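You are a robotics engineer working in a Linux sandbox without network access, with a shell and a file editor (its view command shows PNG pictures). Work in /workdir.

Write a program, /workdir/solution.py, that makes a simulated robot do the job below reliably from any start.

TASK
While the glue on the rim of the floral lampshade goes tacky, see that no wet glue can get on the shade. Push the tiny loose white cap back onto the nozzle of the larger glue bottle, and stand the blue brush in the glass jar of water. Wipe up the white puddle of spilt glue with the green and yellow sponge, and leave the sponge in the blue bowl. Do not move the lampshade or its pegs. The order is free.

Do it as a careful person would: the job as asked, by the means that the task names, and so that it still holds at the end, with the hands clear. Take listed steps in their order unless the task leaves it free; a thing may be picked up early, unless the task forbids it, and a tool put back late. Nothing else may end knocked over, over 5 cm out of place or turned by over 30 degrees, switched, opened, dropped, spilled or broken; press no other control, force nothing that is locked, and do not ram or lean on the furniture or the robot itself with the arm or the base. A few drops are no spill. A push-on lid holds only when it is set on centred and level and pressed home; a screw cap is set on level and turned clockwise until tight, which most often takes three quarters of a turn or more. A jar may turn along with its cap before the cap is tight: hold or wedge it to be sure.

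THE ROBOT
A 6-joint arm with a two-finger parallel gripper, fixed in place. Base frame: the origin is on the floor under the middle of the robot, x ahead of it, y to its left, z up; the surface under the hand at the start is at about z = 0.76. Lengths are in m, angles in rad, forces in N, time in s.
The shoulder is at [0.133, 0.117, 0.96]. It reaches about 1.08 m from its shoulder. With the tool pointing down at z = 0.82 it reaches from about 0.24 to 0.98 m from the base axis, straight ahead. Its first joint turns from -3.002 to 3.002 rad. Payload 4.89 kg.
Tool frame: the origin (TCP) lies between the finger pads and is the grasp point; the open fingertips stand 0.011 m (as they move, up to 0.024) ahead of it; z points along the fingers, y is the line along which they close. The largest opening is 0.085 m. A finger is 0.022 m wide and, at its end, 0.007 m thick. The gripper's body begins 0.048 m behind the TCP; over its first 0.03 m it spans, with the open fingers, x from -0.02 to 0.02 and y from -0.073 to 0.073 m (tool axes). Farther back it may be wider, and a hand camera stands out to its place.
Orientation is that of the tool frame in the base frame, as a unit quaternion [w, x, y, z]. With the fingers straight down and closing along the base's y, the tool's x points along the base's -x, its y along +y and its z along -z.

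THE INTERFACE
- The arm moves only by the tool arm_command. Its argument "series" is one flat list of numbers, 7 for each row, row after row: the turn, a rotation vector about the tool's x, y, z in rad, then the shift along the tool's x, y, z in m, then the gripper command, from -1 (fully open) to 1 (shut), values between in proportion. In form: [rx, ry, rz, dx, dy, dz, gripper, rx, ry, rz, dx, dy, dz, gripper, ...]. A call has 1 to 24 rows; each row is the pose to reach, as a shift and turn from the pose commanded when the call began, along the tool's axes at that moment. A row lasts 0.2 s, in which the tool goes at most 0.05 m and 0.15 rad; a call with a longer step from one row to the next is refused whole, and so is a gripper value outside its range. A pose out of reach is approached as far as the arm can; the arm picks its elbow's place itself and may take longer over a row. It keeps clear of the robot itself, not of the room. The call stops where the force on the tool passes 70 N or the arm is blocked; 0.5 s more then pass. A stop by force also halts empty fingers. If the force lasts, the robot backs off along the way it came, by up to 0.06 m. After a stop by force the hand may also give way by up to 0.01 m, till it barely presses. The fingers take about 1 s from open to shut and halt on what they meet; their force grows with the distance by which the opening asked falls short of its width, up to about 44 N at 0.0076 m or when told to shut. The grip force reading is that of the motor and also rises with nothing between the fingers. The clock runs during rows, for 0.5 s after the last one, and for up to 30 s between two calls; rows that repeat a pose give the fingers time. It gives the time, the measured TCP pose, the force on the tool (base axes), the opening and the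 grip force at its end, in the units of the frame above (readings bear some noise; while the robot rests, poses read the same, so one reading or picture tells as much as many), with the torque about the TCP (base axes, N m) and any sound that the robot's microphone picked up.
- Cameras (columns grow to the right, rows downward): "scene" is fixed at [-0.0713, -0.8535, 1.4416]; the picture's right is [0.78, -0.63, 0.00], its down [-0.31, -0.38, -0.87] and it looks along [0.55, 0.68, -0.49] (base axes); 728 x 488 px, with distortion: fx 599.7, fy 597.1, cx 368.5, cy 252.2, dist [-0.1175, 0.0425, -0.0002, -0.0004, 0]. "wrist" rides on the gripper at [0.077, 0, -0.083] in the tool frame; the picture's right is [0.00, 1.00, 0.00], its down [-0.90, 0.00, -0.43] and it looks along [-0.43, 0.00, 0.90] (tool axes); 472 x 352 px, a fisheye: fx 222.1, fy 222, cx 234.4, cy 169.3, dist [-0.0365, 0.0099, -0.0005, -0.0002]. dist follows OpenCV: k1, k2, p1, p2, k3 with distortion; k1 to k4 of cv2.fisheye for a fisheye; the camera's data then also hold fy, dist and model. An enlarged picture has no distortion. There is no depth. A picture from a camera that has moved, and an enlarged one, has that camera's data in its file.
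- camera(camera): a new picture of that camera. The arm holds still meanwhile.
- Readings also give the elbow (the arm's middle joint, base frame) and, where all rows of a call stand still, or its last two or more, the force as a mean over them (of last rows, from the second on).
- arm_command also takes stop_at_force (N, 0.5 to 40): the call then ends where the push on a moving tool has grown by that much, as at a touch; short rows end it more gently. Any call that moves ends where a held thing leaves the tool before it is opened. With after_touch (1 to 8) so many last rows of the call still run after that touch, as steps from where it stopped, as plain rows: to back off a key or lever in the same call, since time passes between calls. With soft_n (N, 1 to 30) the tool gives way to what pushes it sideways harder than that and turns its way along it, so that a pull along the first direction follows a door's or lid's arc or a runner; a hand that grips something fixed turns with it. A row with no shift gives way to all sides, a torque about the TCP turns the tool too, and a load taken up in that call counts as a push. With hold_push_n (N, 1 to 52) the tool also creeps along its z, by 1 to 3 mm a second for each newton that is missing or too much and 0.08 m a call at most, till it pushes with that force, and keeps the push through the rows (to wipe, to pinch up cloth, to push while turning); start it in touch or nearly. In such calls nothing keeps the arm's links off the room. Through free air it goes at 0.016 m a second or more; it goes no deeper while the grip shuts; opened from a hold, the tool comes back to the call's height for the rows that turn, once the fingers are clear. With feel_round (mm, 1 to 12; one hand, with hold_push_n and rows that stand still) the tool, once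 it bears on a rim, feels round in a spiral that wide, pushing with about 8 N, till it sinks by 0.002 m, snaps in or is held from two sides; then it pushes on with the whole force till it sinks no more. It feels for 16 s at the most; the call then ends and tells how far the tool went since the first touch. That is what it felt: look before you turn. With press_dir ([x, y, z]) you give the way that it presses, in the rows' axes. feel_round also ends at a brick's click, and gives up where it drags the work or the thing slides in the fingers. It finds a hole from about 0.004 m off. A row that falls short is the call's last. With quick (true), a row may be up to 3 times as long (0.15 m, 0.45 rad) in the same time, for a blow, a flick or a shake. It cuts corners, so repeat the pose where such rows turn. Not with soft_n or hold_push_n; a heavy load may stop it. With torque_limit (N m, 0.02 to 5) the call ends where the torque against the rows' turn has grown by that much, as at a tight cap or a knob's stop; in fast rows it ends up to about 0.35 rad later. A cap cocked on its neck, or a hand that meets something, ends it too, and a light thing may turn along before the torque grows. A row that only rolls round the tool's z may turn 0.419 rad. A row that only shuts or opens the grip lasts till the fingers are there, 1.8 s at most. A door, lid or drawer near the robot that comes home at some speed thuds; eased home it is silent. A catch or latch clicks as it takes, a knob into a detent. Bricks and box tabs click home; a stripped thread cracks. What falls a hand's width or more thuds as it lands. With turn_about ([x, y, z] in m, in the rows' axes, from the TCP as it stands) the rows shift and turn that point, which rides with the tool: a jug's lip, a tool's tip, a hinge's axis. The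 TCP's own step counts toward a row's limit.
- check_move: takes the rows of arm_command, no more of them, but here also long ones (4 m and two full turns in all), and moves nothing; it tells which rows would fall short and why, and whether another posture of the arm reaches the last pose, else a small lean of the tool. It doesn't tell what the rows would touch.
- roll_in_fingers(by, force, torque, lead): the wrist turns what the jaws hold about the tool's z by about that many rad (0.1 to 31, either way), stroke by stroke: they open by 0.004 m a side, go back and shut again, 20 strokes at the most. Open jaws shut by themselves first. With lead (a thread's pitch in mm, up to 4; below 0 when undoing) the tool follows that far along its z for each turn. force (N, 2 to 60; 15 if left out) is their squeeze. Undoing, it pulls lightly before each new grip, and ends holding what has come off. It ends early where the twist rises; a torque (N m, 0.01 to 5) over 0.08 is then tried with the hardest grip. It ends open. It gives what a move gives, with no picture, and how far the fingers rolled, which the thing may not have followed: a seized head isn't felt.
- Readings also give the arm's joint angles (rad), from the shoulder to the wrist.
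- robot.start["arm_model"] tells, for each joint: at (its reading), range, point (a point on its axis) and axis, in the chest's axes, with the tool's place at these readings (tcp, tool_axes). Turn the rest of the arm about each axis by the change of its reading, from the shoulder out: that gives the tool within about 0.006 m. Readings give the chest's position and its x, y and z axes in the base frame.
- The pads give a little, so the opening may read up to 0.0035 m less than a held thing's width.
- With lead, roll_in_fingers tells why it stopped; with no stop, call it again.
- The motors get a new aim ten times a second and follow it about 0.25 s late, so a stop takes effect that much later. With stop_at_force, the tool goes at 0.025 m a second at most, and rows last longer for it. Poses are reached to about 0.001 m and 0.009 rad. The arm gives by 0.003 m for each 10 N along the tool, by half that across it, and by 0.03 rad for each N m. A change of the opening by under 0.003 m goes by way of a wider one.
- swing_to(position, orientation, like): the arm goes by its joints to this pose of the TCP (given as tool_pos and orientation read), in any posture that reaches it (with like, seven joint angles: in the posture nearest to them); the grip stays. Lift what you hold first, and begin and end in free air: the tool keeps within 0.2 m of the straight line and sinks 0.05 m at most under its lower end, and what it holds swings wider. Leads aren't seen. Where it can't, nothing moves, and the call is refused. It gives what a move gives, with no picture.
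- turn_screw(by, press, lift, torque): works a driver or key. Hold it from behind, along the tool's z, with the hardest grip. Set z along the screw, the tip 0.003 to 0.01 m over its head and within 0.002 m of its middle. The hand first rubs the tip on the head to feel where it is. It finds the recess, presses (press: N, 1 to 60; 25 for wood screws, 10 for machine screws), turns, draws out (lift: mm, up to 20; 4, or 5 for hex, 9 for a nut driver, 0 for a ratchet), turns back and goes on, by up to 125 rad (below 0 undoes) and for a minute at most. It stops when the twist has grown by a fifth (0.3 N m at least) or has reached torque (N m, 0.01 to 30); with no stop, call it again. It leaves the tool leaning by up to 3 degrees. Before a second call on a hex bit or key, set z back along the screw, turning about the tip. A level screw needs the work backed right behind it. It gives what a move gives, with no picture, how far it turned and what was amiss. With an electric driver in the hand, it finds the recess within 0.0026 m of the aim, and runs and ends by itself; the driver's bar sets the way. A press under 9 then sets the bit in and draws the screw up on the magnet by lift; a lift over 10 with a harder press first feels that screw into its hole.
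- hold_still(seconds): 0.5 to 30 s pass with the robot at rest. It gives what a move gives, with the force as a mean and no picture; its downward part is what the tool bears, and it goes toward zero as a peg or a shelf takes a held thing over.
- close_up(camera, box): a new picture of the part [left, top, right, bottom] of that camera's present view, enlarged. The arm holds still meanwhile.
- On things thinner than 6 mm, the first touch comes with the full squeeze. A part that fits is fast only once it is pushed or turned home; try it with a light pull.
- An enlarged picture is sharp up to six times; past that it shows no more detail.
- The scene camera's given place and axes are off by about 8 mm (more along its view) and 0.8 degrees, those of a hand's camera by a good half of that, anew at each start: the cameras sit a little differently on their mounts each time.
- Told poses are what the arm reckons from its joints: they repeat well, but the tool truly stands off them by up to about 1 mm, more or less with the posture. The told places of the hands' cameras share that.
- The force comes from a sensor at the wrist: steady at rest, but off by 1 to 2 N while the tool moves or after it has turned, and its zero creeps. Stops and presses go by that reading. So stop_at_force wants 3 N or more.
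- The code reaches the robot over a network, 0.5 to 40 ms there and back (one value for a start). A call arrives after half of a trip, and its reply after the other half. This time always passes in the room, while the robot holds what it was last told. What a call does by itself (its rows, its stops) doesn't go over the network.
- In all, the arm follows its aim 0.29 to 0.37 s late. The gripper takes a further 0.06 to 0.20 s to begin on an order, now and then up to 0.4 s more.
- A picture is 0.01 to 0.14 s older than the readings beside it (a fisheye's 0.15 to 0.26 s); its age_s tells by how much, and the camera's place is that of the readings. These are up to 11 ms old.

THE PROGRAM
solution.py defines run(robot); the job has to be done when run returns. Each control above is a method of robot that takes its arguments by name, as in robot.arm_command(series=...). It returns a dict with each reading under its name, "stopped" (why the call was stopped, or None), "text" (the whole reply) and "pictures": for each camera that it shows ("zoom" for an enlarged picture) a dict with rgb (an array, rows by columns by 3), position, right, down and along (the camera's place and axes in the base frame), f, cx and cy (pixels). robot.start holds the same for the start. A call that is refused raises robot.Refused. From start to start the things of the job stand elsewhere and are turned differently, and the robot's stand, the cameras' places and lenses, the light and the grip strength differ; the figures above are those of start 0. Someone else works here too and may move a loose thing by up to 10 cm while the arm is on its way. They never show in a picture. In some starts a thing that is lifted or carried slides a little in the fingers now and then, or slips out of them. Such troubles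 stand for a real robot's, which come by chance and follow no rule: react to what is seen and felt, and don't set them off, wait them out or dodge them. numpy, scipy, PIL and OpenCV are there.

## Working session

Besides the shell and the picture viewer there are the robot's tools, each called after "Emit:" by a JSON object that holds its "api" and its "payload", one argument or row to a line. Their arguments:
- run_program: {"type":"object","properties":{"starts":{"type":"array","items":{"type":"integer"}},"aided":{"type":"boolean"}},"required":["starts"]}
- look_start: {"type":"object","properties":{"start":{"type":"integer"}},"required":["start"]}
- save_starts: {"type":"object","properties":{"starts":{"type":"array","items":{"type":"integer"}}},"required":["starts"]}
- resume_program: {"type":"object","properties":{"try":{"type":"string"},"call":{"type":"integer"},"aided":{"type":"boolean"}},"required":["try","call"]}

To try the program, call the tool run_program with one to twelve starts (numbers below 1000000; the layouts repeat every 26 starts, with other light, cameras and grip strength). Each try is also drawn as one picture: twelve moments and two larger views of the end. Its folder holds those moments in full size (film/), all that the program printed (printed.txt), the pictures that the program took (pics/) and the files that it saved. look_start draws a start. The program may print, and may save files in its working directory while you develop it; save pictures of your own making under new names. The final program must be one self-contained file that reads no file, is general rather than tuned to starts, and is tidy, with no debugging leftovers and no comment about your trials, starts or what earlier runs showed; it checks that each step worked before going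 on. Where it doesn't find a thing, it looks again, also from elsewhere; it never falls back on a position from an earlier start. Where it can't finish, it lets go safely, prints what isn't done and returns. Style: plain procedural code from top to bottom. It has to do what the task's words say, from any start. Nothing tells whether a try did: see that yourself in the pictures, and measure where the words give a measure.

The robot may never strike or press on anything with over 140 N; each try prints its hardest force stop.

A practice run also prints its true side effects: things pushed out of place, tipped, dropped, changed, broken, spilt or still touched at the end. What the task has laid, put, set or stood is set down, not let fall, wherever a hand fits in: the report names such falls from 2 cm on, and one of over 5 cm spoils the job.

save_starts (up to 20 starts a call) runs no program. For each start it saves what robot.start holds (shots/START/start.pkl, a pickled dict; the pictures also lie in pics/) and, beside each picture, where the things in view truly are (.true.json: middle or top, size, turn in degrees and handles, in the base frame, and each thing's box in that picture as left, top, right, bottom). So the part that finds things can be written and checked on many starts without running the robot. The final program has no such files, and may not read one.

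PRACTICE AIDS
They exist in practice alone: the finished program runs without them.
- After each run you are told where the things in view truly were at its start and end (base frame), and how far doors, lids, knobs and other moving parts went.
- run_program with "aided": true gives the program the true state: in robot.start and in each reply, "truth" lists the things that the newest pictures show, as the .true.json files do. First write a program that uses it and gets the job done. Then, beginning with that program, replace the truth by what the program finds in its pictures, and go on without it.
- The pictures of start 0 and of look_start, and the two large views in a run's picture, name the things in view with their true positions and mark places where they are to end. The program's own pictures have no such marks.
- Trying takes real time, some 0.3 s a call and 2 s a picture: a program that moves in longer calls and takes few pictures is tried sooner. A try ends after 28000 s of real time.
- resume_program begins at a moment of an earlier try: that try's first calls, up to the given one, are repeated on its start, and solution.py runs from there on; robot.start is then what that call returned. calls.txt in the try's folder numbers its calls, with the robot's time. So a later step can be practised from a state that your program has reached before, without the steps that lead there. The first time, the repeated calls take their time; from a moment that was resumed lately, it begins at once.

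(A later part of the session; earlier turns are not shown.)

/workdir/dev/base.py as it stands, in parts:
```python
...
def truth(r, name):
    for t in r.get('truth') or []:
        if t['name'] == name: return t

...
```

Emit:
{"api": "run_program", "payload": {
  "starts": [1,4,5,8,10,12,20,24,25,28,43,48],
  "aided": true
}}

```text
start 1: the program ran to its end; ended at 45 s after 46 calls; force stops 0; side effects: sponge was laid on the spill, not wiped over it; picture: runs/012_start1/film.png
truly, at the start (base frame, m): glue nozzle middle [0.851, -0.166, 0.919], turned -106.0 degrees; glue brush middle [0.323, -0.152, 0.764], turned 49.0 degrees; brush jar middle [0.729, -0.282, 0.805], turned -92.0 degrees; sponge middle [0.57, -0.48, 0.776]; water bowl middle [0.415, -0.51, 0.783], turned -75.0 degrees; double-sided tape roll middle [0.65, -0.18, 0.766], turned -90.0 degrees; tucking tool middle [0.636, -0.382, 0.765], turned -65.0 degrees; large glue bottle middle [0.851, -0.166, 0.834], turned -106.0 degrees; nozzle cap middle [0.7, -0.45, 0.774], turned -90.0 degrees; kit box lid middle [0.922, -0.389, 0.914], turned to 0.0 degrees (shut 0.0, open 170.0); lampshade kit box middle [0.937, -0.371, 0.914], turned -52.0 degrees; lining panel middle [0.635, 0.0, 0.76], turned -86.0 degrees
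truly, at the end (base frame, m): glue nozzle middle [0.851, -0.166, 0.919], turned -106.0 degrees; glue brush middle [0.323, -0.152, 0.764], turned 49.0 degrees; brush jar middle [0.729, -0.282, 0.805], turned -92.0 degrees; sponge middle [0.57, -0.48, 0.776]; water bowl middle [0.415, -0.51, 0.783], turned -75.0 degrees; tucking tool middle [0.636, -0.382, 0.765], turned -65.0 degrees; nozzle cap middle [0.7, -0.45, 0.774], turned -90.0 degrees; double-sided tape roll middle [0.65, -0.18, 0.766], turned -90.0 degrees; clothes peg middle [0.757, -0.639, 0.91], turned 17.0 degrees; peg lever middle [0.762, -0.644, 0.907], turned to 7.3 degrees (shut 0.0, open 15.0); clothes peg middle [0.753, -0.629, 0.846], turned 19.0 degrees; peg lever middle [0.758, -0.635, 0.847], turned to 7.3 degrees (shut 0.0, open 15.0); business card middle [0.805, -0.446, 0.76], turned -77.0 degrees; kit box lid middle [0.922, -0.389, 0.914], turned to 0.0 degrees (shut 0.0, open 170.0); clothes peg middle [0.698, -0.721, 0.765], turned -31.0 degrees; peg lever middle [0.698, -0.729, 0.765], turned to -0.0 degrees (shut 0.0, open 15.0)
truly, parts that move: kit box lid turns from 0 (shut) to 170 (open) degrees: 0 at the start, 0 to 0 on the way, 0 at the end; peg lever turns from 0 (shut) to 15 (open) degrees: 7.3 at the start, 7.3 to 7.3 on the way, 7.3 at the end; peg lever turns from 0 (shut) to 15 (open) degrees: 7.3 at the start, 7.3 to 7.3 on the way, 7.3 at the end; peg lever turns from 0 (shut) to 15 (open) degrees: 7.3 at the start, 7.3 to 7.3 on the way, 7.3 at the end; peg lever turns from 0 (shut) to 15 (open) degrees: -0 at the start, -0 to -0 on the way, -0 at the end; peg lever turns from 0 (shut) to 15 (open) degrees: -0 at the start, -0 to -0 on the way, -0 at the end; lamp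 switch turns from -11 (shut) to 11 (open) degrees: -11 at the start, -11 to -11 on the way, -11 at the end; peg lever turns from 0 (shut) to 15 (open) degrees: 7.3 at the start, 7.3 to 7.3 on the way, 7.3 at the end

start 4: the program ran to its end; ended at 48 s after 46 calls; force stops 0; side effects: sponge was laid on the spill, not wiped over it; picture: runs/012_start4/film.png
truly, at the start (base frame, m): glue nozzle middle [0.747, -0.562, 0.919], turned 96.0 degrees; glue brush middle [0.487, -0.179, 0.764], turned 105.0 degrees; brush jar middle [0.535, -0.331, 0.805], turned 70.0 degrees; sponge middle [0.57, -0.53, 0.776]; water bowl middle [0.45, -0.837, 0.783], turned -20.0 degrees; lining panel middle [0.635, -0.05, 0.76], turned -86.0 degrees; light bulb middle [0.865, 0.05, 1.087], turned -90.0 degrees; shade ring middle [0.865, 0.05, 1.03], turned -90.0 degrees; swing tag middle [0.61, 0.14, 0.76], turned -10.0 degrees; double-sided tape roll middle [0.65, -0.23, 0.766], turned -90.0 degrees; lamp switch middle [0.815, 0.05, 0.796], turned to -11.0 degrees (shut -11.0, open 11.0); wooden lamp base middle [0.865, 0.05, 0.909], turned -90.0 degrees; ink pad lid middle [0.62, 0.246, 0.775], turned to -0.0 degrees (shut 0.0, open 115.0); ink pad middle [0.62, 0.25, 0.767], turned -5.0 degrees; rubber stamp middle [0.72, 0.25, 0.792], turned -75.0 degrees
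truly, at the end (base frame, m): glue nozzle middle [0.747, -0.562, 0.919], turned 96.0 degrees; glue brush middle [0.487, -0.179, 0.764], turned 105.0 degrees; brush jar middle [0.535, -0.331, 0.805], turned 70.0 degrees; sponge middle [0.57, -0.53, 0.776]; water bowl middle [0.45, -0.837, 0.783], turned -20.0 degrees; tucking tool middle [0.636, -0.431, 0.765], turned -65.0 degrees; nozzle cap middle [0.7, -0.5, 0.774], turned -90.0 degrees; double-sided tape roll middle [0.65, -0.23, 0.766], turned -90.0 degrees; large glue bottle middle [0.747, -0.562, 0.834], turned 96.0 degrees; clothes peg middle [0.757, -0.689, 0.91], turned 17.0 degrees; business card middle [0.805, -0.496, 0.76], turned -77.0 degrees; peg lever middle [0.762, -0.694, 0.907], turned to 7.3 degrees (shut 0.0, open 15.0); clothes peg middle [0.753, -0.678, 0.846], turned 19.0 degrees; peg lever middle [0.758, -0.684, 0.847], turned to 7.3 degrees (shut 0.0, open 15.0); kit box lid middle [0.922, -0.439, 0.914], turned to 0.0 degrees (shut 0.0, open 170.0); lining panel middle [0.635, -0.05, 0.76], turned -86.0 degrees
truly, parts that move: lamp switch turns from -11 (shut) to 11 (open) degrees: -11 at the start, -11 to -11 on the way, -11 at the end; ink pad lid turns from 0 (shut) to 115 (open) degrees: -0 at the start, -0 to -0 on the way, -0 at the end; peg lever turns from 0 (shut) to 15 (open) degrees: 7.3 at the start, 7.3 to 7.3 on the way, 7.3 at the end; peg lever turns from 0 (shut) to 15 (open) degrees: 7.3 at the start, 7.3 to 7.3 on the way, 7.3 at the end; peg lever turns from 0 (shut) to 15 (open) degrees: 7.3 at the start, 7.3 to 7.3 on the way, 7.3 at the end; peg lever turns from 0 (shut) to 15 (open) degrees: -0 at the start, -0 to -0 on the way, -0 at the end; kit box lid turns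 from 0 (shut) to 170 (open) degrees: 0 at the start, 0 to 0 on the way, 0 at the end

start 5: the program ran to its end; ended at 45 s after 46 calls; force stops 0; side effects: sponge was laid on the spill, not wiped over it; picture: runs/012_start5/film.png
truly, at the start (base frame, m): glue nozzle middle [0.888, -0.113, 0.919], turned -172.0 degrees; glue brush middle [0.408, -0.289, 0.764], turned -71.0 degrees; brush jar middle [0.589, -0.207, 0.805], turned -39.0 degrees; sponge middle [0.62, -0.43, 0.776]; water bowl middle [0.487, -0.593, 0.783], turned 58.0 degrees; double-sided tape roll middle [0.7, -0.13, 0.766], turned -90.0 degrees; tucking tool middle [0.686, -0.332, 0.765], turned -65.0 degrees; lining panel middle [0.685, 0.05, 0.76], turned -86.0 degrees
truly, at the end (base frame, m): glue nozzle middle [0.888, -0.113, 0.919], turned -172.0 degrees; glue brush middle [0.408, -0.289, 0.764], turned -71.0 degrees; brush jar middle [0.589, -0.207, 0.805], turned -39.0 degrees; sponge middle [0.62, -0.43, 0.776]; water bowl middle [0.487, -0.593, 0.783], turned 58.0 degrees; tucking tool middle [0.686, -0.332, 0.765], turned -65.0 degrees; nozzle cap middle [0.75, -0.4, 0.774], turned -90.0 degrees; clothes peg middle [0.807, -0.589, 0.91], turned 17.0 degrees; peg lever middle [0.812, -0.594, 0.907], turned to 7.3 degrees (shut 0.0, open 15.0); clothes peg middle [0.803, -0.579, 0.846], turned 19.0 degrees; peg lever middle [0.808, -0.585, 0.847], turned to 7.3 degrees (shut 0.0, open 15.0); double-sided tape roll middle [0.7, -0.13, 0.766], turned -90.0 degrees; business card middle [0.855, -0.396, 0.76], turned -77.0 degrees; clothes peg middle [0.669, -0.725, 0.765], turned 78.0 degrees; peg lever middle [0.676, -0.723, 0.765], turned to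 -0.0 degrees (shut 0.0, open 15.0); clothes peg middle [0.748, -0.671, 0.765], turned -31.0 degrees
truly, parts that move: peg lever turns from 0 (shut) to 15 (open) degrees: -0 at the start, -0 to -0 on the way, -0 at the end; peg lever turns from 0 (shut) to 15 (open) degrees: 7.3 at the start, 7.3 to 7.3 on the way, 7.3 at the end; peg lever turns from 0 (shut) to 15 (open) degrees: 7.3 at the start, 7.3 to 7.3 on the way, 7.3 at the end; peg lever turns from 0 (shut) to 15 (open) degrees: 7.3 at the start, 7.3 to 7.3 on the way, 7.3 at the end; peg lever turns from 0 (shut) to 15 (open) degrees: -0 at the start, -0 to -0 on the way, -0 at the end; kit box lid turns from 0 (shut) to 170 (open) degrees: 0 at the start, 0 to 0 on the way, 0 at the end; peg lever turns from 0 (shut) to 15 (open) degrees: 7.3 at the start, 7.3 to 7.3 on the way, 7.3 at the end; lamp switch turns from -11 (shut) to 11 (open) degrees: -11 at the start, -11 to -11 on the way, -11 at the end

start 8: the program ran to its end; ended at 47 s after 46 calls; force stops 0; side effects: sponge was laid on the spill, not wiped over it; picture: runs/012_start8/film.png
truly, at the start (base frame, m): glue nozzle middle [0.913, -0.19, 0.919], turned 113.0 degrees; glue brush middle [0.442, -0.173, 0.764], turned -97.0 degrees; brush jar middle [0.599, -0.235, 0.805], turned -2.0 degrees; sponge middle [0.62, -0.48, 0.776]; water bowl middle [0.407, -0.462, 0.783], turned -171.0 degrees
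truly, at the end (base frame, m): glue nozzle middle [0.913, -0.19, 0.919], turned 113.0 degrees; glue brush middle [0.442, -0.173, 0.764], turned -97.0 degrees; brush jar middle [0.599, -0.235, 0.805], turned -2.0 degrees; sponge middle [0.62, -0.48, 0.776]; water bowl middle [0.407, -0.462, 0.783], turned -171.0 degrees; tucking tool middle [0.686, -0.382, 0.765], turned -65.0 degrees; nozzle cap middle [0.75, -0.45, 0.774], turned -90.0 degrees; double-sided tape roll middle [0.7, -0.18, 0.766], turned -90.0 degrees; clothes peg middle [0.807, -0.639, 0.91], turned 17.0 degrees; peg lever middle [0.812, -0.644, 0.907], turned to 7.3 degrees (shut 0.0, open 15.0); clothes peg middle [0.803, -0.629, 0.846], turned 19.0 degrees; peg lever middle [0.808, -0.635, 0.847], turned to 7.3 degrees (shut 0.0, open 15.0); business card middle [0.855, -0.446, 0.76], turned -77.0 degrees
truly, parts that move: peg lever turns from 0 (shut) to 15 (open) degrees: 7.3 at the start, 7.3 to 7.3 on the way, 7.3 at the end; peg lever turns from 0 (shut) to 15 (open) degrees: -0 at the start, -0 to -0 on the way, -0 at the end; peg lever turns from 0 (shut) to 15 (open) degrees: 7.3 at the start, 7.3 to 7.3 on the way, 7.3 at the end; peg lever turns from 0 (shut) to 15 (open) degrees: 7.3 at the start, 7.3 to 7.3 on the way, 7.3 at the end; kit box lid turns from 0 (shut) to 170 (open) degrees: 0 at the start, 0 to 0 on the way, 0 at the end; peg lever turns from 0 (shut) to 15 (open) degrees: 7.3 at the start, 7.3 to 7.3 on the way, 7.3 at the end; lamp switch turns from -11 (shut) to 11 (open) degrees: -11 at the start, -11 to -11 on the way, -11 at the end

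start 10: the program ran to its end; ended at 46 s after 46 calls; force stops 0; side effects: sponge was laid on the spill, not wiped over it; picture: runs/012_start10/film.png
truly, at the start (base frame, m): glue nozzle middle [0.699, -0.55, 0.919], turned 90.0 degrees; glue brush middle [0.357, -0.174, 0.764], turned 176.0 degrees; brush jar middle [0.546, -0.283, 0.805], turned -101.0 degrees; sponge middle [0.57, -0.53, 0.776]; water bowl middle [0.344, -0.764, 0.783], turned 41.0 degrees
truly, at the end (base frame, m): glue nozzle middle [0.699, -0.55, 0.919], turned 90.0 degrees; glue brush middle [0.357, -0.174, 0.764], turned 176.0 degrees; brush jar middle [0.546, -0.283, 0.805], turned -101.0 degrees; sponge middle [0.57, -0.53, 0.776]; water bowl middle [0.344, -0.764, 0.783], turned 41.0 degrees; tucking tool middle [0.636, -0.432, 0.765], turned -65.0 degrees; large glue bottle middle [0.699, -0.55, 0.834], turned 90.0 degrees; nozzle cap middle [0.7, -0.5, 0.774], turned -90.0 degrees; double-sided tape roll middle [0.65, -0.23, 0.766], turned -90.0 degrees; clothes peg middle [0.757, -0.689, 0.91], turned 17.0 degrees; business card middle [0.805, -0.496, 0.76], turned -77.0 degrees; peg lever middle [0.762, -0.694, 0.907], turned to 7.3 degrees (shut 0.0, open 15.0); clothes peg middle [0.753, -0.679, 0.846], turned 19.0 degrees; peg lever middle [0.758, -0.685, 0.847], turned to 7.3 degrees (shut 0.0, open 15.0); kit box lid middle [0.922, -0.439, 0.914], turned to 0.0 degrees (shut 0.0, open 170.0); lining panel middle [0.635, -0.05, 0.76], turned -86.0 degrees
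truly, parts that move: peg lever turns from 0 (shut) to 15 (open) degrees: 7.3 at the start, 7.3 to 7.3 on the way, 7.3 at the end; peg lever turns from 0 (shut) to 15 (open) degrees: 7.3 at the start, 7.3 to 7.3 on the way, 7.3 at the end; peg lever turns from 0 (shut) to 15 (open) degrees: -0 at the start, -0 to -0 on the way, -0 at the end; kit box lid turns from 0 (shut) to 170 (open) degrees: 0 at the start, 0 to 0 on the way, 0 at the end; peg lever turns from 0 (shut) to 15 (open) degrees: 7.3 at the start, 7.3 to 7.3 on the way, 7.3 at the end; lamp switch turns from -11 (shut) to 11 (open) degrees: -11 at the start, -11 to -11 on the way, -11 at the end; peg lever turns from 0 (shut) to 15 (open) degrees: 7.3 at the start, 7.3 to 7.3 on the way, 7.3 at the end

start 12: the program ran to its end; ended at 44 s after 46 calls; force stops 0; side effects: sponge was laid on the spill, not wiped over it; picture: runs/012_start12/film.png
truly, at the start (base frame, m): glue nozzle middle [0.759, -0.31, 0.919], turned -130.0 degrees; glue brush middle [0.309, -0.513, 0.764], turned 76.0 degrees; brush jar middle [0.535, -0.344, 0.805], turned 172.0 degrees; sponge middle [0.712, -0.558, 0.776]; water bowl middle [0.392, -0.746, 0.783], turned -17.0 degrees
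truly, at the end (base frame, m): glue nozzle middle [0.759, -0.31, 0.919], turned -130.0 degrees; glue brush middle [0.309, -0.513, 0.764], turned 76.0 degrees; brush jar middle [0.535, -0.344, 0.805], turned 172.0 degrees; sponge middle [0.712, -0.558, 0.776]; water bowl middle [0.392, -0.746, 0.783], turned -17.0 degrees; tucking tool middle [0.636, -0.381, 0.765], turned -65.0 degrees; nozzle cap middle [0.7, -0.45, 0.774], turned -90.0 degrees; large glue bottle middle [0.759, -0.31, 0.834], turned -130.0 degrees; double-sided tape roll middle [0.65, -0.18, 0.766], turned -90.0 degrees; clothes peg middle [0.757, -0.639, 0.91], turned 17.0 degrees; peg lever middle [0.762, -0.644, 0.907], turned to 7.3 degrees (shut 0.0, open 15.0); clothes peg middle [0.753, -0.628, 0.846], turned 19.0 degrees; peg lever middle [0.758, -0.634, 0.847], turned to 7.3 degrees (shut 0.0, open 15.0); business card middle [0.805, -0.446, 0.76], turned -77.0 degrees; kit box lid middle [0.922, -0.389, 0.914], turned to 0.0 degrees (shut 0.0, open 170.0); clothes peg middle [0.698, -0.721, 0.765], turned -31.0 degrees
truly, parts that move: peg lever turns from 0 (shut) to 15 (open) degrees: 7.3 at the start, 7.3 to 7.3 on the way, 7.3 at the end; peg lever turns from 0 (shut) to 15 (open) degrees: 7.3 at the start, 7.3 to 7.3 on the way, 7.3 at the end; peg lever turns from 0 (shut) to 15 (open) degrees: 7.3 at the start, 7.3 to 7.3 on the way, 7.3 at the end; peg lever turns from 0 (shut) to 15 (open) degrees: -0 at the start, -0 to -0 on the way, -0 at the end; peg lever turns from 0 (shut) to 15 (open) degrees: -0 at the start, -0 to -0 on the way, -0 at the end; peg lever turns from 0 (shut) to 15 (open) degrees: 7.3 at the start, 7.3 to 7.3 on the way, 7.3 at the end; kit box lid turns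 from 0 (shut) to 170 (open) degrees: 0 at the start, 0 to 0 on the way, 0 at the end; lamp switch turns from -11 (shut) to 11 (open) degrees: -11 at the start, -11 to -11 on the way, -11 at the end

start 20: the program ran to its end; ended at 47 s after 46 calls; force stops 0; side effects: sponge was laid on the spill, not wiped over it; picture: runs/012_start20/film.png
truly, at the start (base frame, m): glue nozzle middle [0.752, -0.356, 0.919], turned -79.0 degrees; glue brush middle [0.465, -0.296, 0.764], turned -72.0 degrees; brush jar middle [0.56, -0.27, 0.805], turned -90.0 degrees; sponge middle [0.547, -0.726, 0.776]; water bowl middle [0.454, -0.48, 0.783], turned -179.0 degrees; light bulb middle [0.865, 0.1, 1.087], turned -90.0 degrees; shade ring middle [0.865, 0.1, 1.03], turned -90.0 degrees; lining panel middle [0.635, 0.0, 0.76], turned -86.0 degrees; lamp switch middle [0.815, 0.1, 0.796], turned to -11.0 degrees (shut -11.0, open 11.0); wooden lamp base middle [0.865, 0.1, 0.909], turned -90.0 degrees; swing tag middle [0.61, 0.19, 0.76], turned -10.0 degrees; double-sided tape roll middle [0.65, -0.18, 0.766], turned -90.0 degrees
truly, at the end (base frame, m): glue nozzle middle [0.752, -0.356, 0.919], turned -79.0 degrees; glue brush middle [0.465, -0.296, 0.764], turned -72.0 degrees; brush jar middle [0.56, -0.27, 0.805], turned -90.0 degrees; sponge middle [0.547, -0.726, 0.776]; water bowl middle [0.454, -0.48, 0.783], turned -179.0 degrees; tucking tool middle [0.636, -0.381, 0.765], turned -65.0 degrees; nozzle cap middle [0.7, -0.45, 0.774], turned -90.0 degrees; large glue bottle middle [0.752, -0.356, 0.834], turned -79.0 degrees; double-sided tape roll middle [0.65, -0.18, 0.766], turned -90.0 degrees; clothes peg middle [0.757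, -0.639, 0.91], turned 17.0 degrees; peg lever middle [0.762, -0.644, 0.907], turned to 7.3 degrees (shut 0.0, open 15.0); clothes peg middle [0.753, -0.628, 0.846], turned 19.0 degrees; peg lever middle [0.758, -0.634, 0.847], turned to 7.3 degrees (shut 0.0, open 15.0); business card middle [0.805, -0.446, 0.76], turned -77.0 degrees; kit box lid middle [0.922, -0.389, 0.914], turned to 0.0 degrees (shut 0.0, open 170.0); clothes peg middle [0.698, -0.721, 0.765], turned -31.0 degrees
truly, parts that move: lamp switch turns from -11 (shut) to 11 (open) degrees: -11 at the start, -11 to -11 on the way, -11 at the end; peg lever turns from 0 (shut) to 15 (open) degrees: 7.3 at the start, 7.3 to 7.3 on the way, 7.3 at the end; peg lever turns from 0 (shut) to 15 (open) degrees: 7.3 at the start, 7.3 to 7.3 on the way, 7.3 at the end; peg lever turns from 0 (shut) to 15 (open) degrees: 7.3 at the start, 7.3 to 7.3 on the way, 7.3 at the end; peg lever turns from 0 (shut) to 15 (open) degrees: -0 at the start, -0 to -0 on the way, -0 at the end; peg lever turns from 0 (shut) to 15 (open) degrees: -0 at the start, -0 to -0 on the way, -0 at the end; peg lever turns from 0 (shut) to 15 (open) degrees: 7.3 at the start, 7.3 to 7.3 on the way, 7.3 at the end; kit box lid turns from 0 (shut) to 170 (open) degrees: 0 at the start, 0 to 0 on the way, 0 at the end

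start 24: the program ran to its end; ended at 46 s after 46 calls; force stops 0; side effects: sponge was laid on the spill, not wiped over it; picture: runs/012_start24/film.png
truly, at the start (base frame, m): glue nozzle middle [0.616, -0.559, 0.919], turned -10.0 degrees; glue brush middle [0.306, -0.235, 0.764], turned -81.0 degrees; brush jar middle [0.503, -0.303, 0.805], turned -91.0 degrees; sponge middle [0.52, -0.53, 0.776]; water bowl middle [0.337, -0.791, 0.783], turned -134.0 degrees
truly, at the end (base frame, m): glue nozzle middle [0.616, -0.559, 0.919], turned -10.0 degrees; glue brush middle [0.306, -0.235, 0.764], turned -81.0 degrees; brush jar middle [0.503, -0.303, 0.805], turned -91.0 degrees; sponge middle [0.52, -0.53, 0.776]; water bowl middle [0.337, -0.791, 0.783], turned -134.0 degrees; tucking tool middle [0.586, -0.431, 0.765], turned -65.0 degrees; large glue bottle middle [0.616, -0.559, 0.834], turned -10.0 degrees; nozzle cap middle [0.65, -0.5, 0.774], turned -90.0 degrees; double-sided tape roll middle [0.6, -0.23, 0.766], turned -90.0 degrees; business card middle [0.755, -0.496, 0.76], turned -77.0 degrees; clothes peg middle [0.707, -0.689, 0.91], turned 17.0 degrees; peg lever middle [0.712, -0.694, 0.907], turned to 7.3 degrees (shut 0.0, open 15.0); clothes peg middle [0.703, -0.678, 0.846], turned 19.0 degrees; kit box lid middle [0.872, -0.439, 0.914], turned to 0.0 degrees (shut 0.0, open 170.0); peg lever middle [0.708, -0.684, 0.847], turned to 7.3 degrees (shut 0.0, open 15.0); lampshade kit box middle [0.887, -0.42, 0.914], turned -52.0 degrees
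truly, parts that move: peg lever turns from 0 (shut) to 15 (open) degrees: 7.3 at the start, 7.3 to 7.3 on the way, 7.3 at the end; peg lever turns from 0 (shut) to 15 (open) degrees: 7.3 at the start, 7.3 to 7.3 on the way, 7.3 at the end; peg lever turns from 0 (shut) to 15 (open) degrees: 7.3 at the start, 7.3 to 7.3 on the way, 7.3 at the end; peg lever turns from 0 (shut) to 15 (open) degrees: 7.3 at the start, 7.3 to 7.3 on the way, 7.3 at the end; peg lever turns from 0 (shut) to 15 (open) degrees: 7.3 at the start, 7.3 to 7.3 on the way, 7.3 at the end; kit box lid turns from 0 (shut) to 170 (open) degrees: 0 at the start, 0 to 0 on the way, 0 at the end; lamp switch turns from -11 (shut) to 11 (open) degrees: -11 at the start, -11 to -11 on the way, -11 at the end

start 25: the program ran to its end; ended at 47 s after 46 calls; force stops 0; side effects: sponge was laid on the spill, not wiped over it; picture: runs/012_start25/film.png
truly, at the start (base frame, m): glue nozzle middle [0.799, -0.528, 0.919], turned 4.0 degrees; glue brush middle [0.356, -0.291, 0.764], turned -106.0 degrees; brush jar middle [0.61, -0.32, 0.805], turned -90.0 degrees; sponge middle [0.622, -0.543, 0.776]; water bowl middle [0.376, -0.535, 0.783], turned -3.0 degrees; double-sided tape roll middle [0.7, -0.23, 0.766], turned -90.0 degrees; lining panel middle [0.685, -0.05, 0.76], turned -86.0 degrees; tucking tool middle [0.686, -0.432, 0.765], turned -65.0 degrees; light bulb middle [0.915, 0.05, 1.087], turned -90.0 degrees; shade ring middle [0.915, 0.05, 1.03], turned -90.0 degrees
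truly, at the end (base frame, m): glue nozzle middle [0.799, -0.528, 0.919], turned 4.0 degrees; glue brush middle [0.356, -0.291, 0.764], turned -106.0 degrees; brush jar middle [0.61, -0.32, 0.805], turned -90.0 degrees; sponge middle [0.622, -0.543, 0.776]; water bowl middle [0.376, -0.535, 0.783], turned -3.0 degrees; tucking tool middle [0.686, -0.432, 0.765], turned -65.0 degrees; double-sided tape roll middle [0.7, -0.23, 0.766], turned -90.0 degrees; nozzle cap middle [0.75, -0.5, 0.774], turned -90.0 degrees; large glue bottle middle [0.799, -0.528, 0.834], turned 4.0 degrees; clothes peg middle [0.807, -0.689, 0.91], turned 17.0 degrees; business card middle [0.855, -0.496, 0.76], turned -77.0 degrees; peg lever middle [0.812, -0.694, 0.907], turned to 7.3 degrees (shut 0.0, open 15.0); clothes peg middle [0.803, -0.679, 0.846], turned 19.0 degrees; peg lever middle [0.808, -0.685, 0.847], turned to 7.3 degrees (shut 0.0, open 15.0)
truly, parts that move: peg lever turns from 0 (shut) to 15 (open) degrees: 7.3 at the start, 7.3 to 7.3 on the way, 7.3 at the end; peg lever turns from 0 (shut) to 15 (open) degrees: 7.3 at the start, 7.3 to 7.3 on the way, 7.3 at the end; kit box lid turns from 0 (shut) to 170 (open) degrees: 0 at the start, 0 to 0 on the way, 0 at the end; peg lever turns from 0 (shut) to 15 (open) degrees: 7.3 at the start, 7.3 to 7.3 on the way, 7.3 at the end; lamp switch turns from -11 (shut) to 11 (open) degrees: -11 at the start, -11 to -11 on the way, -11 at the end

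start 28: the program ran to its end; ended at 46 s after 46 calls; force stops 0; side effects: sponge was laid on the spill, not wiped over it; picture: runs/012_start28/film.png
truly, at the start (base frame, m): glue nozzle middle [0.773, -0.401, 0.919], turned -167.0 degrees; glue brush middle [0.44, -0.155, 0.764], turned 5.0 degrees; brush jar middle [0.587, -0.31, 0.805], turned 124.0 degrees; sponge middle [0.62, -0.53, 0.776]; water bowl middle [0.436, -0.693, 0.783], turned 19.0 degrees
truly, at the end (base frame, m): glue nozzle middle [0.773, -0.401, 0.919], turned -167.0 degrees; glue brush middle [0.44, -0.155, 0.764], turned 5.0 degrees; brush jar middle [0.587, -0.31, 0.805], turned 124.0 degrees; sponge middle [0.62, -0.53, 0.776]; water bowl middle [0.436, -0.693, 0.783], turned 19.0 degrees; tucking tool middle [0.686, -0.432, 0.765], turned -65.0 degrees; large glue bottle middle [0.773, -0.401, 0.834], turned -167.0 degrees; double-sided tape roll middle [0.7, -0.23, 0.766], turned -90.0 degrees; nozzle cap middle [0.75, -0.5, 0.774], turned -90.0 degrees; clothes peg middle [0.807, -0.689, 0.91], turned 17.0 degrees; peg lever middle [0.812, -0.694, 0.907], turned to 7.3 degrees (shut 0.0, open 15.0); business card middle [0.855, -0.496, 0.76], turned -77.0 degrees; clothes peg middle [0.803, -0.679, 0.846], turned 19.0 degrees; peg lever middle [0.808, -0.685, 0.847], turned to 7.3 degrees (shut 0.0, open 15.0)
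truly, parts that move: peg lever turns from 0 (shut) to 15 (open) degrees: 7.3 at the start, 7.3 to 7.3 on the way, 7.3 at the end; peg lever turns from 0 (shut) to 15 (open) degrees: 7.3 at the start, 7.3 to 7.3 on the way, 7.3 at the end; peg lever turns from 0 (shut) to 15 (open) degrees: 7.3 at the start, 7.3 to 7.3 on the way, 7.3 at the end; kit box lid turns from 0 (shut) to 170 (open) degrees: 0 at the start, 0 to 0 on the way, 0 at the end; peg lever turns from 0 (shut) to 15 (open) degrees: 7.3 at the start, 7.3 to 7.3 on the way, 7.3 at the end; lamp switch turns from -11 (shut) to 11 (open) degrees: -11 at the start, -11 to -11 on the way, -11 at the end

start 43: the program ran to its end; ended at 46 s after 46 calls; force stops 0; side effects: sponge was laid on the spill, not wiped over it; picture: runs/012_start43/film.png
truly, at the start (base frame, m): glue nozzle middle [0.816, -0.479, 0.919], turned -160.0 degrees; glue brush middle [0.442, -0.171, 0.764], turned 142.0 degrees; brush jar middle [0.592, -0.206, 0.805], turned 15.0 degrees; sponge middle [0.62, -0.43, 0.776]; water bowl middle [0.416, -0.74, 0.783], turned -7.0 degrees
truly, at the end (base frame, m): glue nozzle middle [0.816, -0.479, 0.919], turned -160.0 degrees; glue brush middle [0.442, -0.171, 0.764], turned 142.0 degrees; brush jar middle [0.592, -0.206, 0.805], turned 15.0 degrees; sponge middle [0.62, -0.43, 0.776]; water bowl middle [0.416, -0.74, 0.783], turned -7.0 degrees; tucking tool middle [0.686, -0.332, 0.765], turned -65.0 degrees; nozzle cap middle [0.75, -0.4, 0.774], turned -90.0 degrees; large glue bottle middle [0.816, -0.479, 0.834], turned -160.0 degrees; clothes peg middle [0.807, -0.589, 0.91], turned 17.0 degrees; peg lever middle [0.812, -0.594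, 0.907], turned to 7.3 degrees (shut 0.0, open 15.0); clothes peg middle [0.803, -0.579, 0.846], turned 19.0 degrees; peg lever middle [0.808, -0.585, 0.847], turned to 7.3 degrees (shut 0.0, open 15.0); double-sided tape roll middle [0.7, -0.13, 0.766], turned -90.0 degrees; business card middle [0.855, -0.396, 0.76], turned -77.0 degrees; clothes peg middle [0.669, -0.725, 0.765], turned 78.0 degrees; peg lever middle [0.676, -0.723, 0.765], turned to -0.0 degrees (shut 0.0, open 15.0)
truly, parts that move: peg lever turns from 0 (shut) to 15 (open) degrees: 7.3 at the start, 7.3 to 7.3 on the way, 7.3 at the end; peg lever turns from 0 (shut) to 15 (open) degrees: -0 at the start, -0 to -0 on the way, -0 at the end; peg lever turns from 0 (shut) to 15 (open) degrees: 7.3 at the start, 7.3 to 7.3 on the way, 7.3 at the end; peg lever turns from 0 (shut) to 15 (open) degrees: 7.3 at the start, 7.3 to 7.3 on the way, 7.3 at the end; peg lever turns from 0 (shut) to 15 (open) degrees: 7.3 at the start, 7.3 to 7.3 on the way, 7.3 at the end; kit box lid turns from 0 (shut) to 170 (open) degrees: 0 at the start, 0 to 0 on the way, 0 at the end; lamp switch turns from -11 (shut) to 11 (open) degrees: -11 at the start, -11 to -11 on the way, -11 at the end; peg lever turns from 0 (shut) to 15 (open) degrees: 7.3 at the start, 7.3 to 7.3 on the way, 7.3 at the end

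start 48: the program ran to its end; ended at 46 s after 46 calls; force stops 0; side effects: sponge was laid on the spill, not wiped over it; picture: runs/012_start48/film.png
truly, at the start (base frame, m): glue nozzle middle [0.722, -0.51, 0.919], turned -159.0 degrees; glue brush middle [0.428, -0.144, 0.764], turned -158.0 degrees; brush jar middle [0.56, -0.27, 0.805], turned -90.0 degrees; sponge middle [0.57, -0.48, 0.776]; water bowl middle [0.43, -0.63, 0.783], turned 51.0 degrees; light bulb middle [0.865, 0.1, 1.087], turned -90.0 degrees; shade ring middle [0.865, 0.1, 1.03], turned -90.0 degrees; lining panel middle [0.635, 0.0, 0.76], turned -86.0 degrees; double-sided tape roll middle [0.65, -0.18, 0.766], turned -90.0 degrees; lamp switch middle [0.815, 0.1, 0.796], turned to -11.0 degrees (shut -11.0, open 11.0); swing tag middle [0.61, 0.19, 0.76], turned -10.0 degrees
truly, at the end (base frame, m): glue nozzle middle [0.722, -0.51, 0.919], turned -159.0 degrees; glue brush middle [0.428, -0.144, 0.764], turned -158.0 degrees; brush jar middle [0.56, -0.27, 0.805], turned -90.0 degrees; sponge middle [0.57, -0.48, 0.776]; water bowl middle [0.43, -0.63, 0.783], turned 51.0 degrees; tucking tool middle [0.636, -0.381, 0.765], turned -65.0 degrees; large glue bottle middle [0.722, -0.51, 0.834], turned -159.0 degrees; nozzle cap middle [0.7, -0.45, 0.774], turned -90.0 degrees; double-sided tape roll middle [0.65, -0.18, 0.766], turned -90.0 degrees; clothes peg middle [0.757, -0.639, 0.91], turned 17.0 degrees; clothes peg middle [0.753, -0.628, 0.846], turned 19.0 degrees; peg lever middle [0.758, -0.634, 0.847], turned to 7.3 degrees (shut 0.0, open 15.0); business card middle [0.805, -0.446, 0.76], turned -77.0 degrees; kit box lid middle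 [0.922, -0.389, 0.914], turned to 0.0 degrees (shut 0.0, open 170.0); clothes peg middle [0.698, -0.721, 0.765], turned -31.0 degrees
truly, parts that move: lamp switch turns from -11 (shut) to 11 (open) degrees: -11 at the start, -11 to -11 on the way, -11 at the end; peg lever turns from 0 (shut) to 15 (open) degrees: 7.3 at the start, 7.3 to 7.3 on the way, 7.3 at the end; peg lever turns from 0 (shut) to 15 (open) degrees: 7.3 at the start, 7.3 to 7.3 on the way, 7.3 at the end; peg lever turns from 0 (shut) to 15 (open) degrees: -0 at the start, -0 to -0 on the way, -0 at the end; peg lever turns from 0 (shut) to 15 (open) degrees: -0 at the start, -0 to -0 on the way, -0 at the end; peg lever turns from 0 (shut) to 15 (open) degrees: 7.3 at the start, 7.3 to 7.3 on the way, 7.3 at the end; kit box lid turns from 0 (shut) to 170 (open) degrees: 0 at the start, 0 to 0 on the way, 0 at the end; peg lever turns from 0 (shut) to 15 (open) degrees: 7.3 at the start, 7.3 to 7.3 on the way, 7.3 at the end
```

```bash
cd /workdir
cat > dev/ld.py <<'E'
import pickle, glob, numpy as np, cv2
def load(pat='runs/012_start*'):
    out={}
    for d in sorted(glob.glob(pat),key=lambda s:int(s.split('start')[-1])):
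        out[int(d.split('start')[-1])]=pickle.load(open(d+'/data.pkl','rb'))
    return out
def grid(ims,cols,path,scale=1):
    ims=[i if i.ndim==3 else cv2.cvtColor(i,cv2.COLOR_GRAY2RGB) for i in ims]
    H=max(i.shape[0] for i in ims); W=max(i.shape[1] for i in ims)
    ims=[np.pad(i,((0,H-i.shape[0]),(0,W-i.shape[1]),(0,0))) for i in ims]
    while len(ims)%cols: ims.append(np.zeros_like(ims[0]))
    im=np.vstack([np.hstack(ims[i:i+cols]) for i in range(0,len(ims),cols)])
    if scale!=1: im=cv2.resize(im,None,fx=scale,fy=scale,interpolation=cv2.INTER_AREA)
    cv2.imwrite(path,im[:,:,::-1])
E
python3 - <<'E'
import sys; sys.path.insert(0,'dev')
from ld import *
D=load()
grid([d['pics'][6]['rgb'] for d in D.values()],4,'dev/m.png')
for s,d in D.items():
    p=d['pics'][3]; print(s,p['f'],p['cx'],p['cy'],p['dist'],p['rgb'].shape,np.round(p['R'].T@(p['position']-p['p']),4),np.round(p['R'].T@p['along'],4))
E
```

```text
1 222.1 234.4 169.3 [-0.0365  0.0099 -0.0005 -0.0002] (352, 472, 3) [ 0.0766  0.0001 -0.0825] [-0.4306  0.001   0.9025]
4 222.1 234.4 169.3 [-0.0365  0.0099 -0.0005 -0.0002] (352, 472, 3) [ 0.076   0.0004 -0.0817] [-0.4314 -0.0014  0.9022]
5 222.1 234.4 169.3 [-0.0365  0.0099 -0.0005 -0.0002] (352, 472, 3) [ 0.0766  0.     -0.0825] [-4.314e-01 -6.000e-04  9.022e-01]
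8 222.1 234.4 169.3 [-0.0365  0.0099 -0.0005 -0.0002] (352, 472, 3) [ 0.0763 -0.0002 -0.0824] [-4.290e-01  2.000e-04  9.033e-01]
10 222.1 234.4 169.3 [-0.0365  0.0099 -0.0005 -0.0002] (352, 472, 3) [ 0.0767  0.0006 -0.0825] [-0.4305  0.0016  0.9026]
12 222.1 234.4 169.3 [-0.0365  0.0099 -0.0005 -0.0002] (352, 472, 3) [ 0.0769 -0.0004 -0.0823] [-0.4299  0.0011  0.9029]
20 222.1 234.4 169.3 [-0.0365  0.0099 -0.0005 -0.0002] (352, 472, 3) [ 0.0771  0.0004 -0.0825] [-0.4311  0.      0.9023]
24 222.1 234.4 169.3 [-0.0365  0.0099 -0.0005 -0.0002] (352, 472, 3) [ 0.0773  0.0001 -0.0823] [-4.299e-01 -1.000e-04  9.028e-01]
25 222.1 234.4 169.3 [-0.0365  0.0099 -0.0005 -0.0002] (352, 472, 3) [ 0.0771 -0.0001 -0.0825] [-0.4301  0.002   0.9028]
28 222.1 234.4 169.3 [-0.0365  0.0099 -0.0005 -0.0002] (352, 472, 3) [ 0.0772  0.0002 -0.0826] [-4.316e-01 -5.000e-04  9.020e-01]
43 222.1 234.4 169.3 [-0.0365  0.0099 -0.0005 -0.0002] (352, 472, 3) [ 0.0766 -0.0001 -0.0824] [-4.316e-01 -7.000e-04  9.021e-01]
48 222.1 234.4 169.3 [-0.0365  0.0099 -0.0005 -0.0002] (352, 472, 3) [ 0.0765  0.0001 -0.0824] [-0.4303 -0.0024  0.9027]
```

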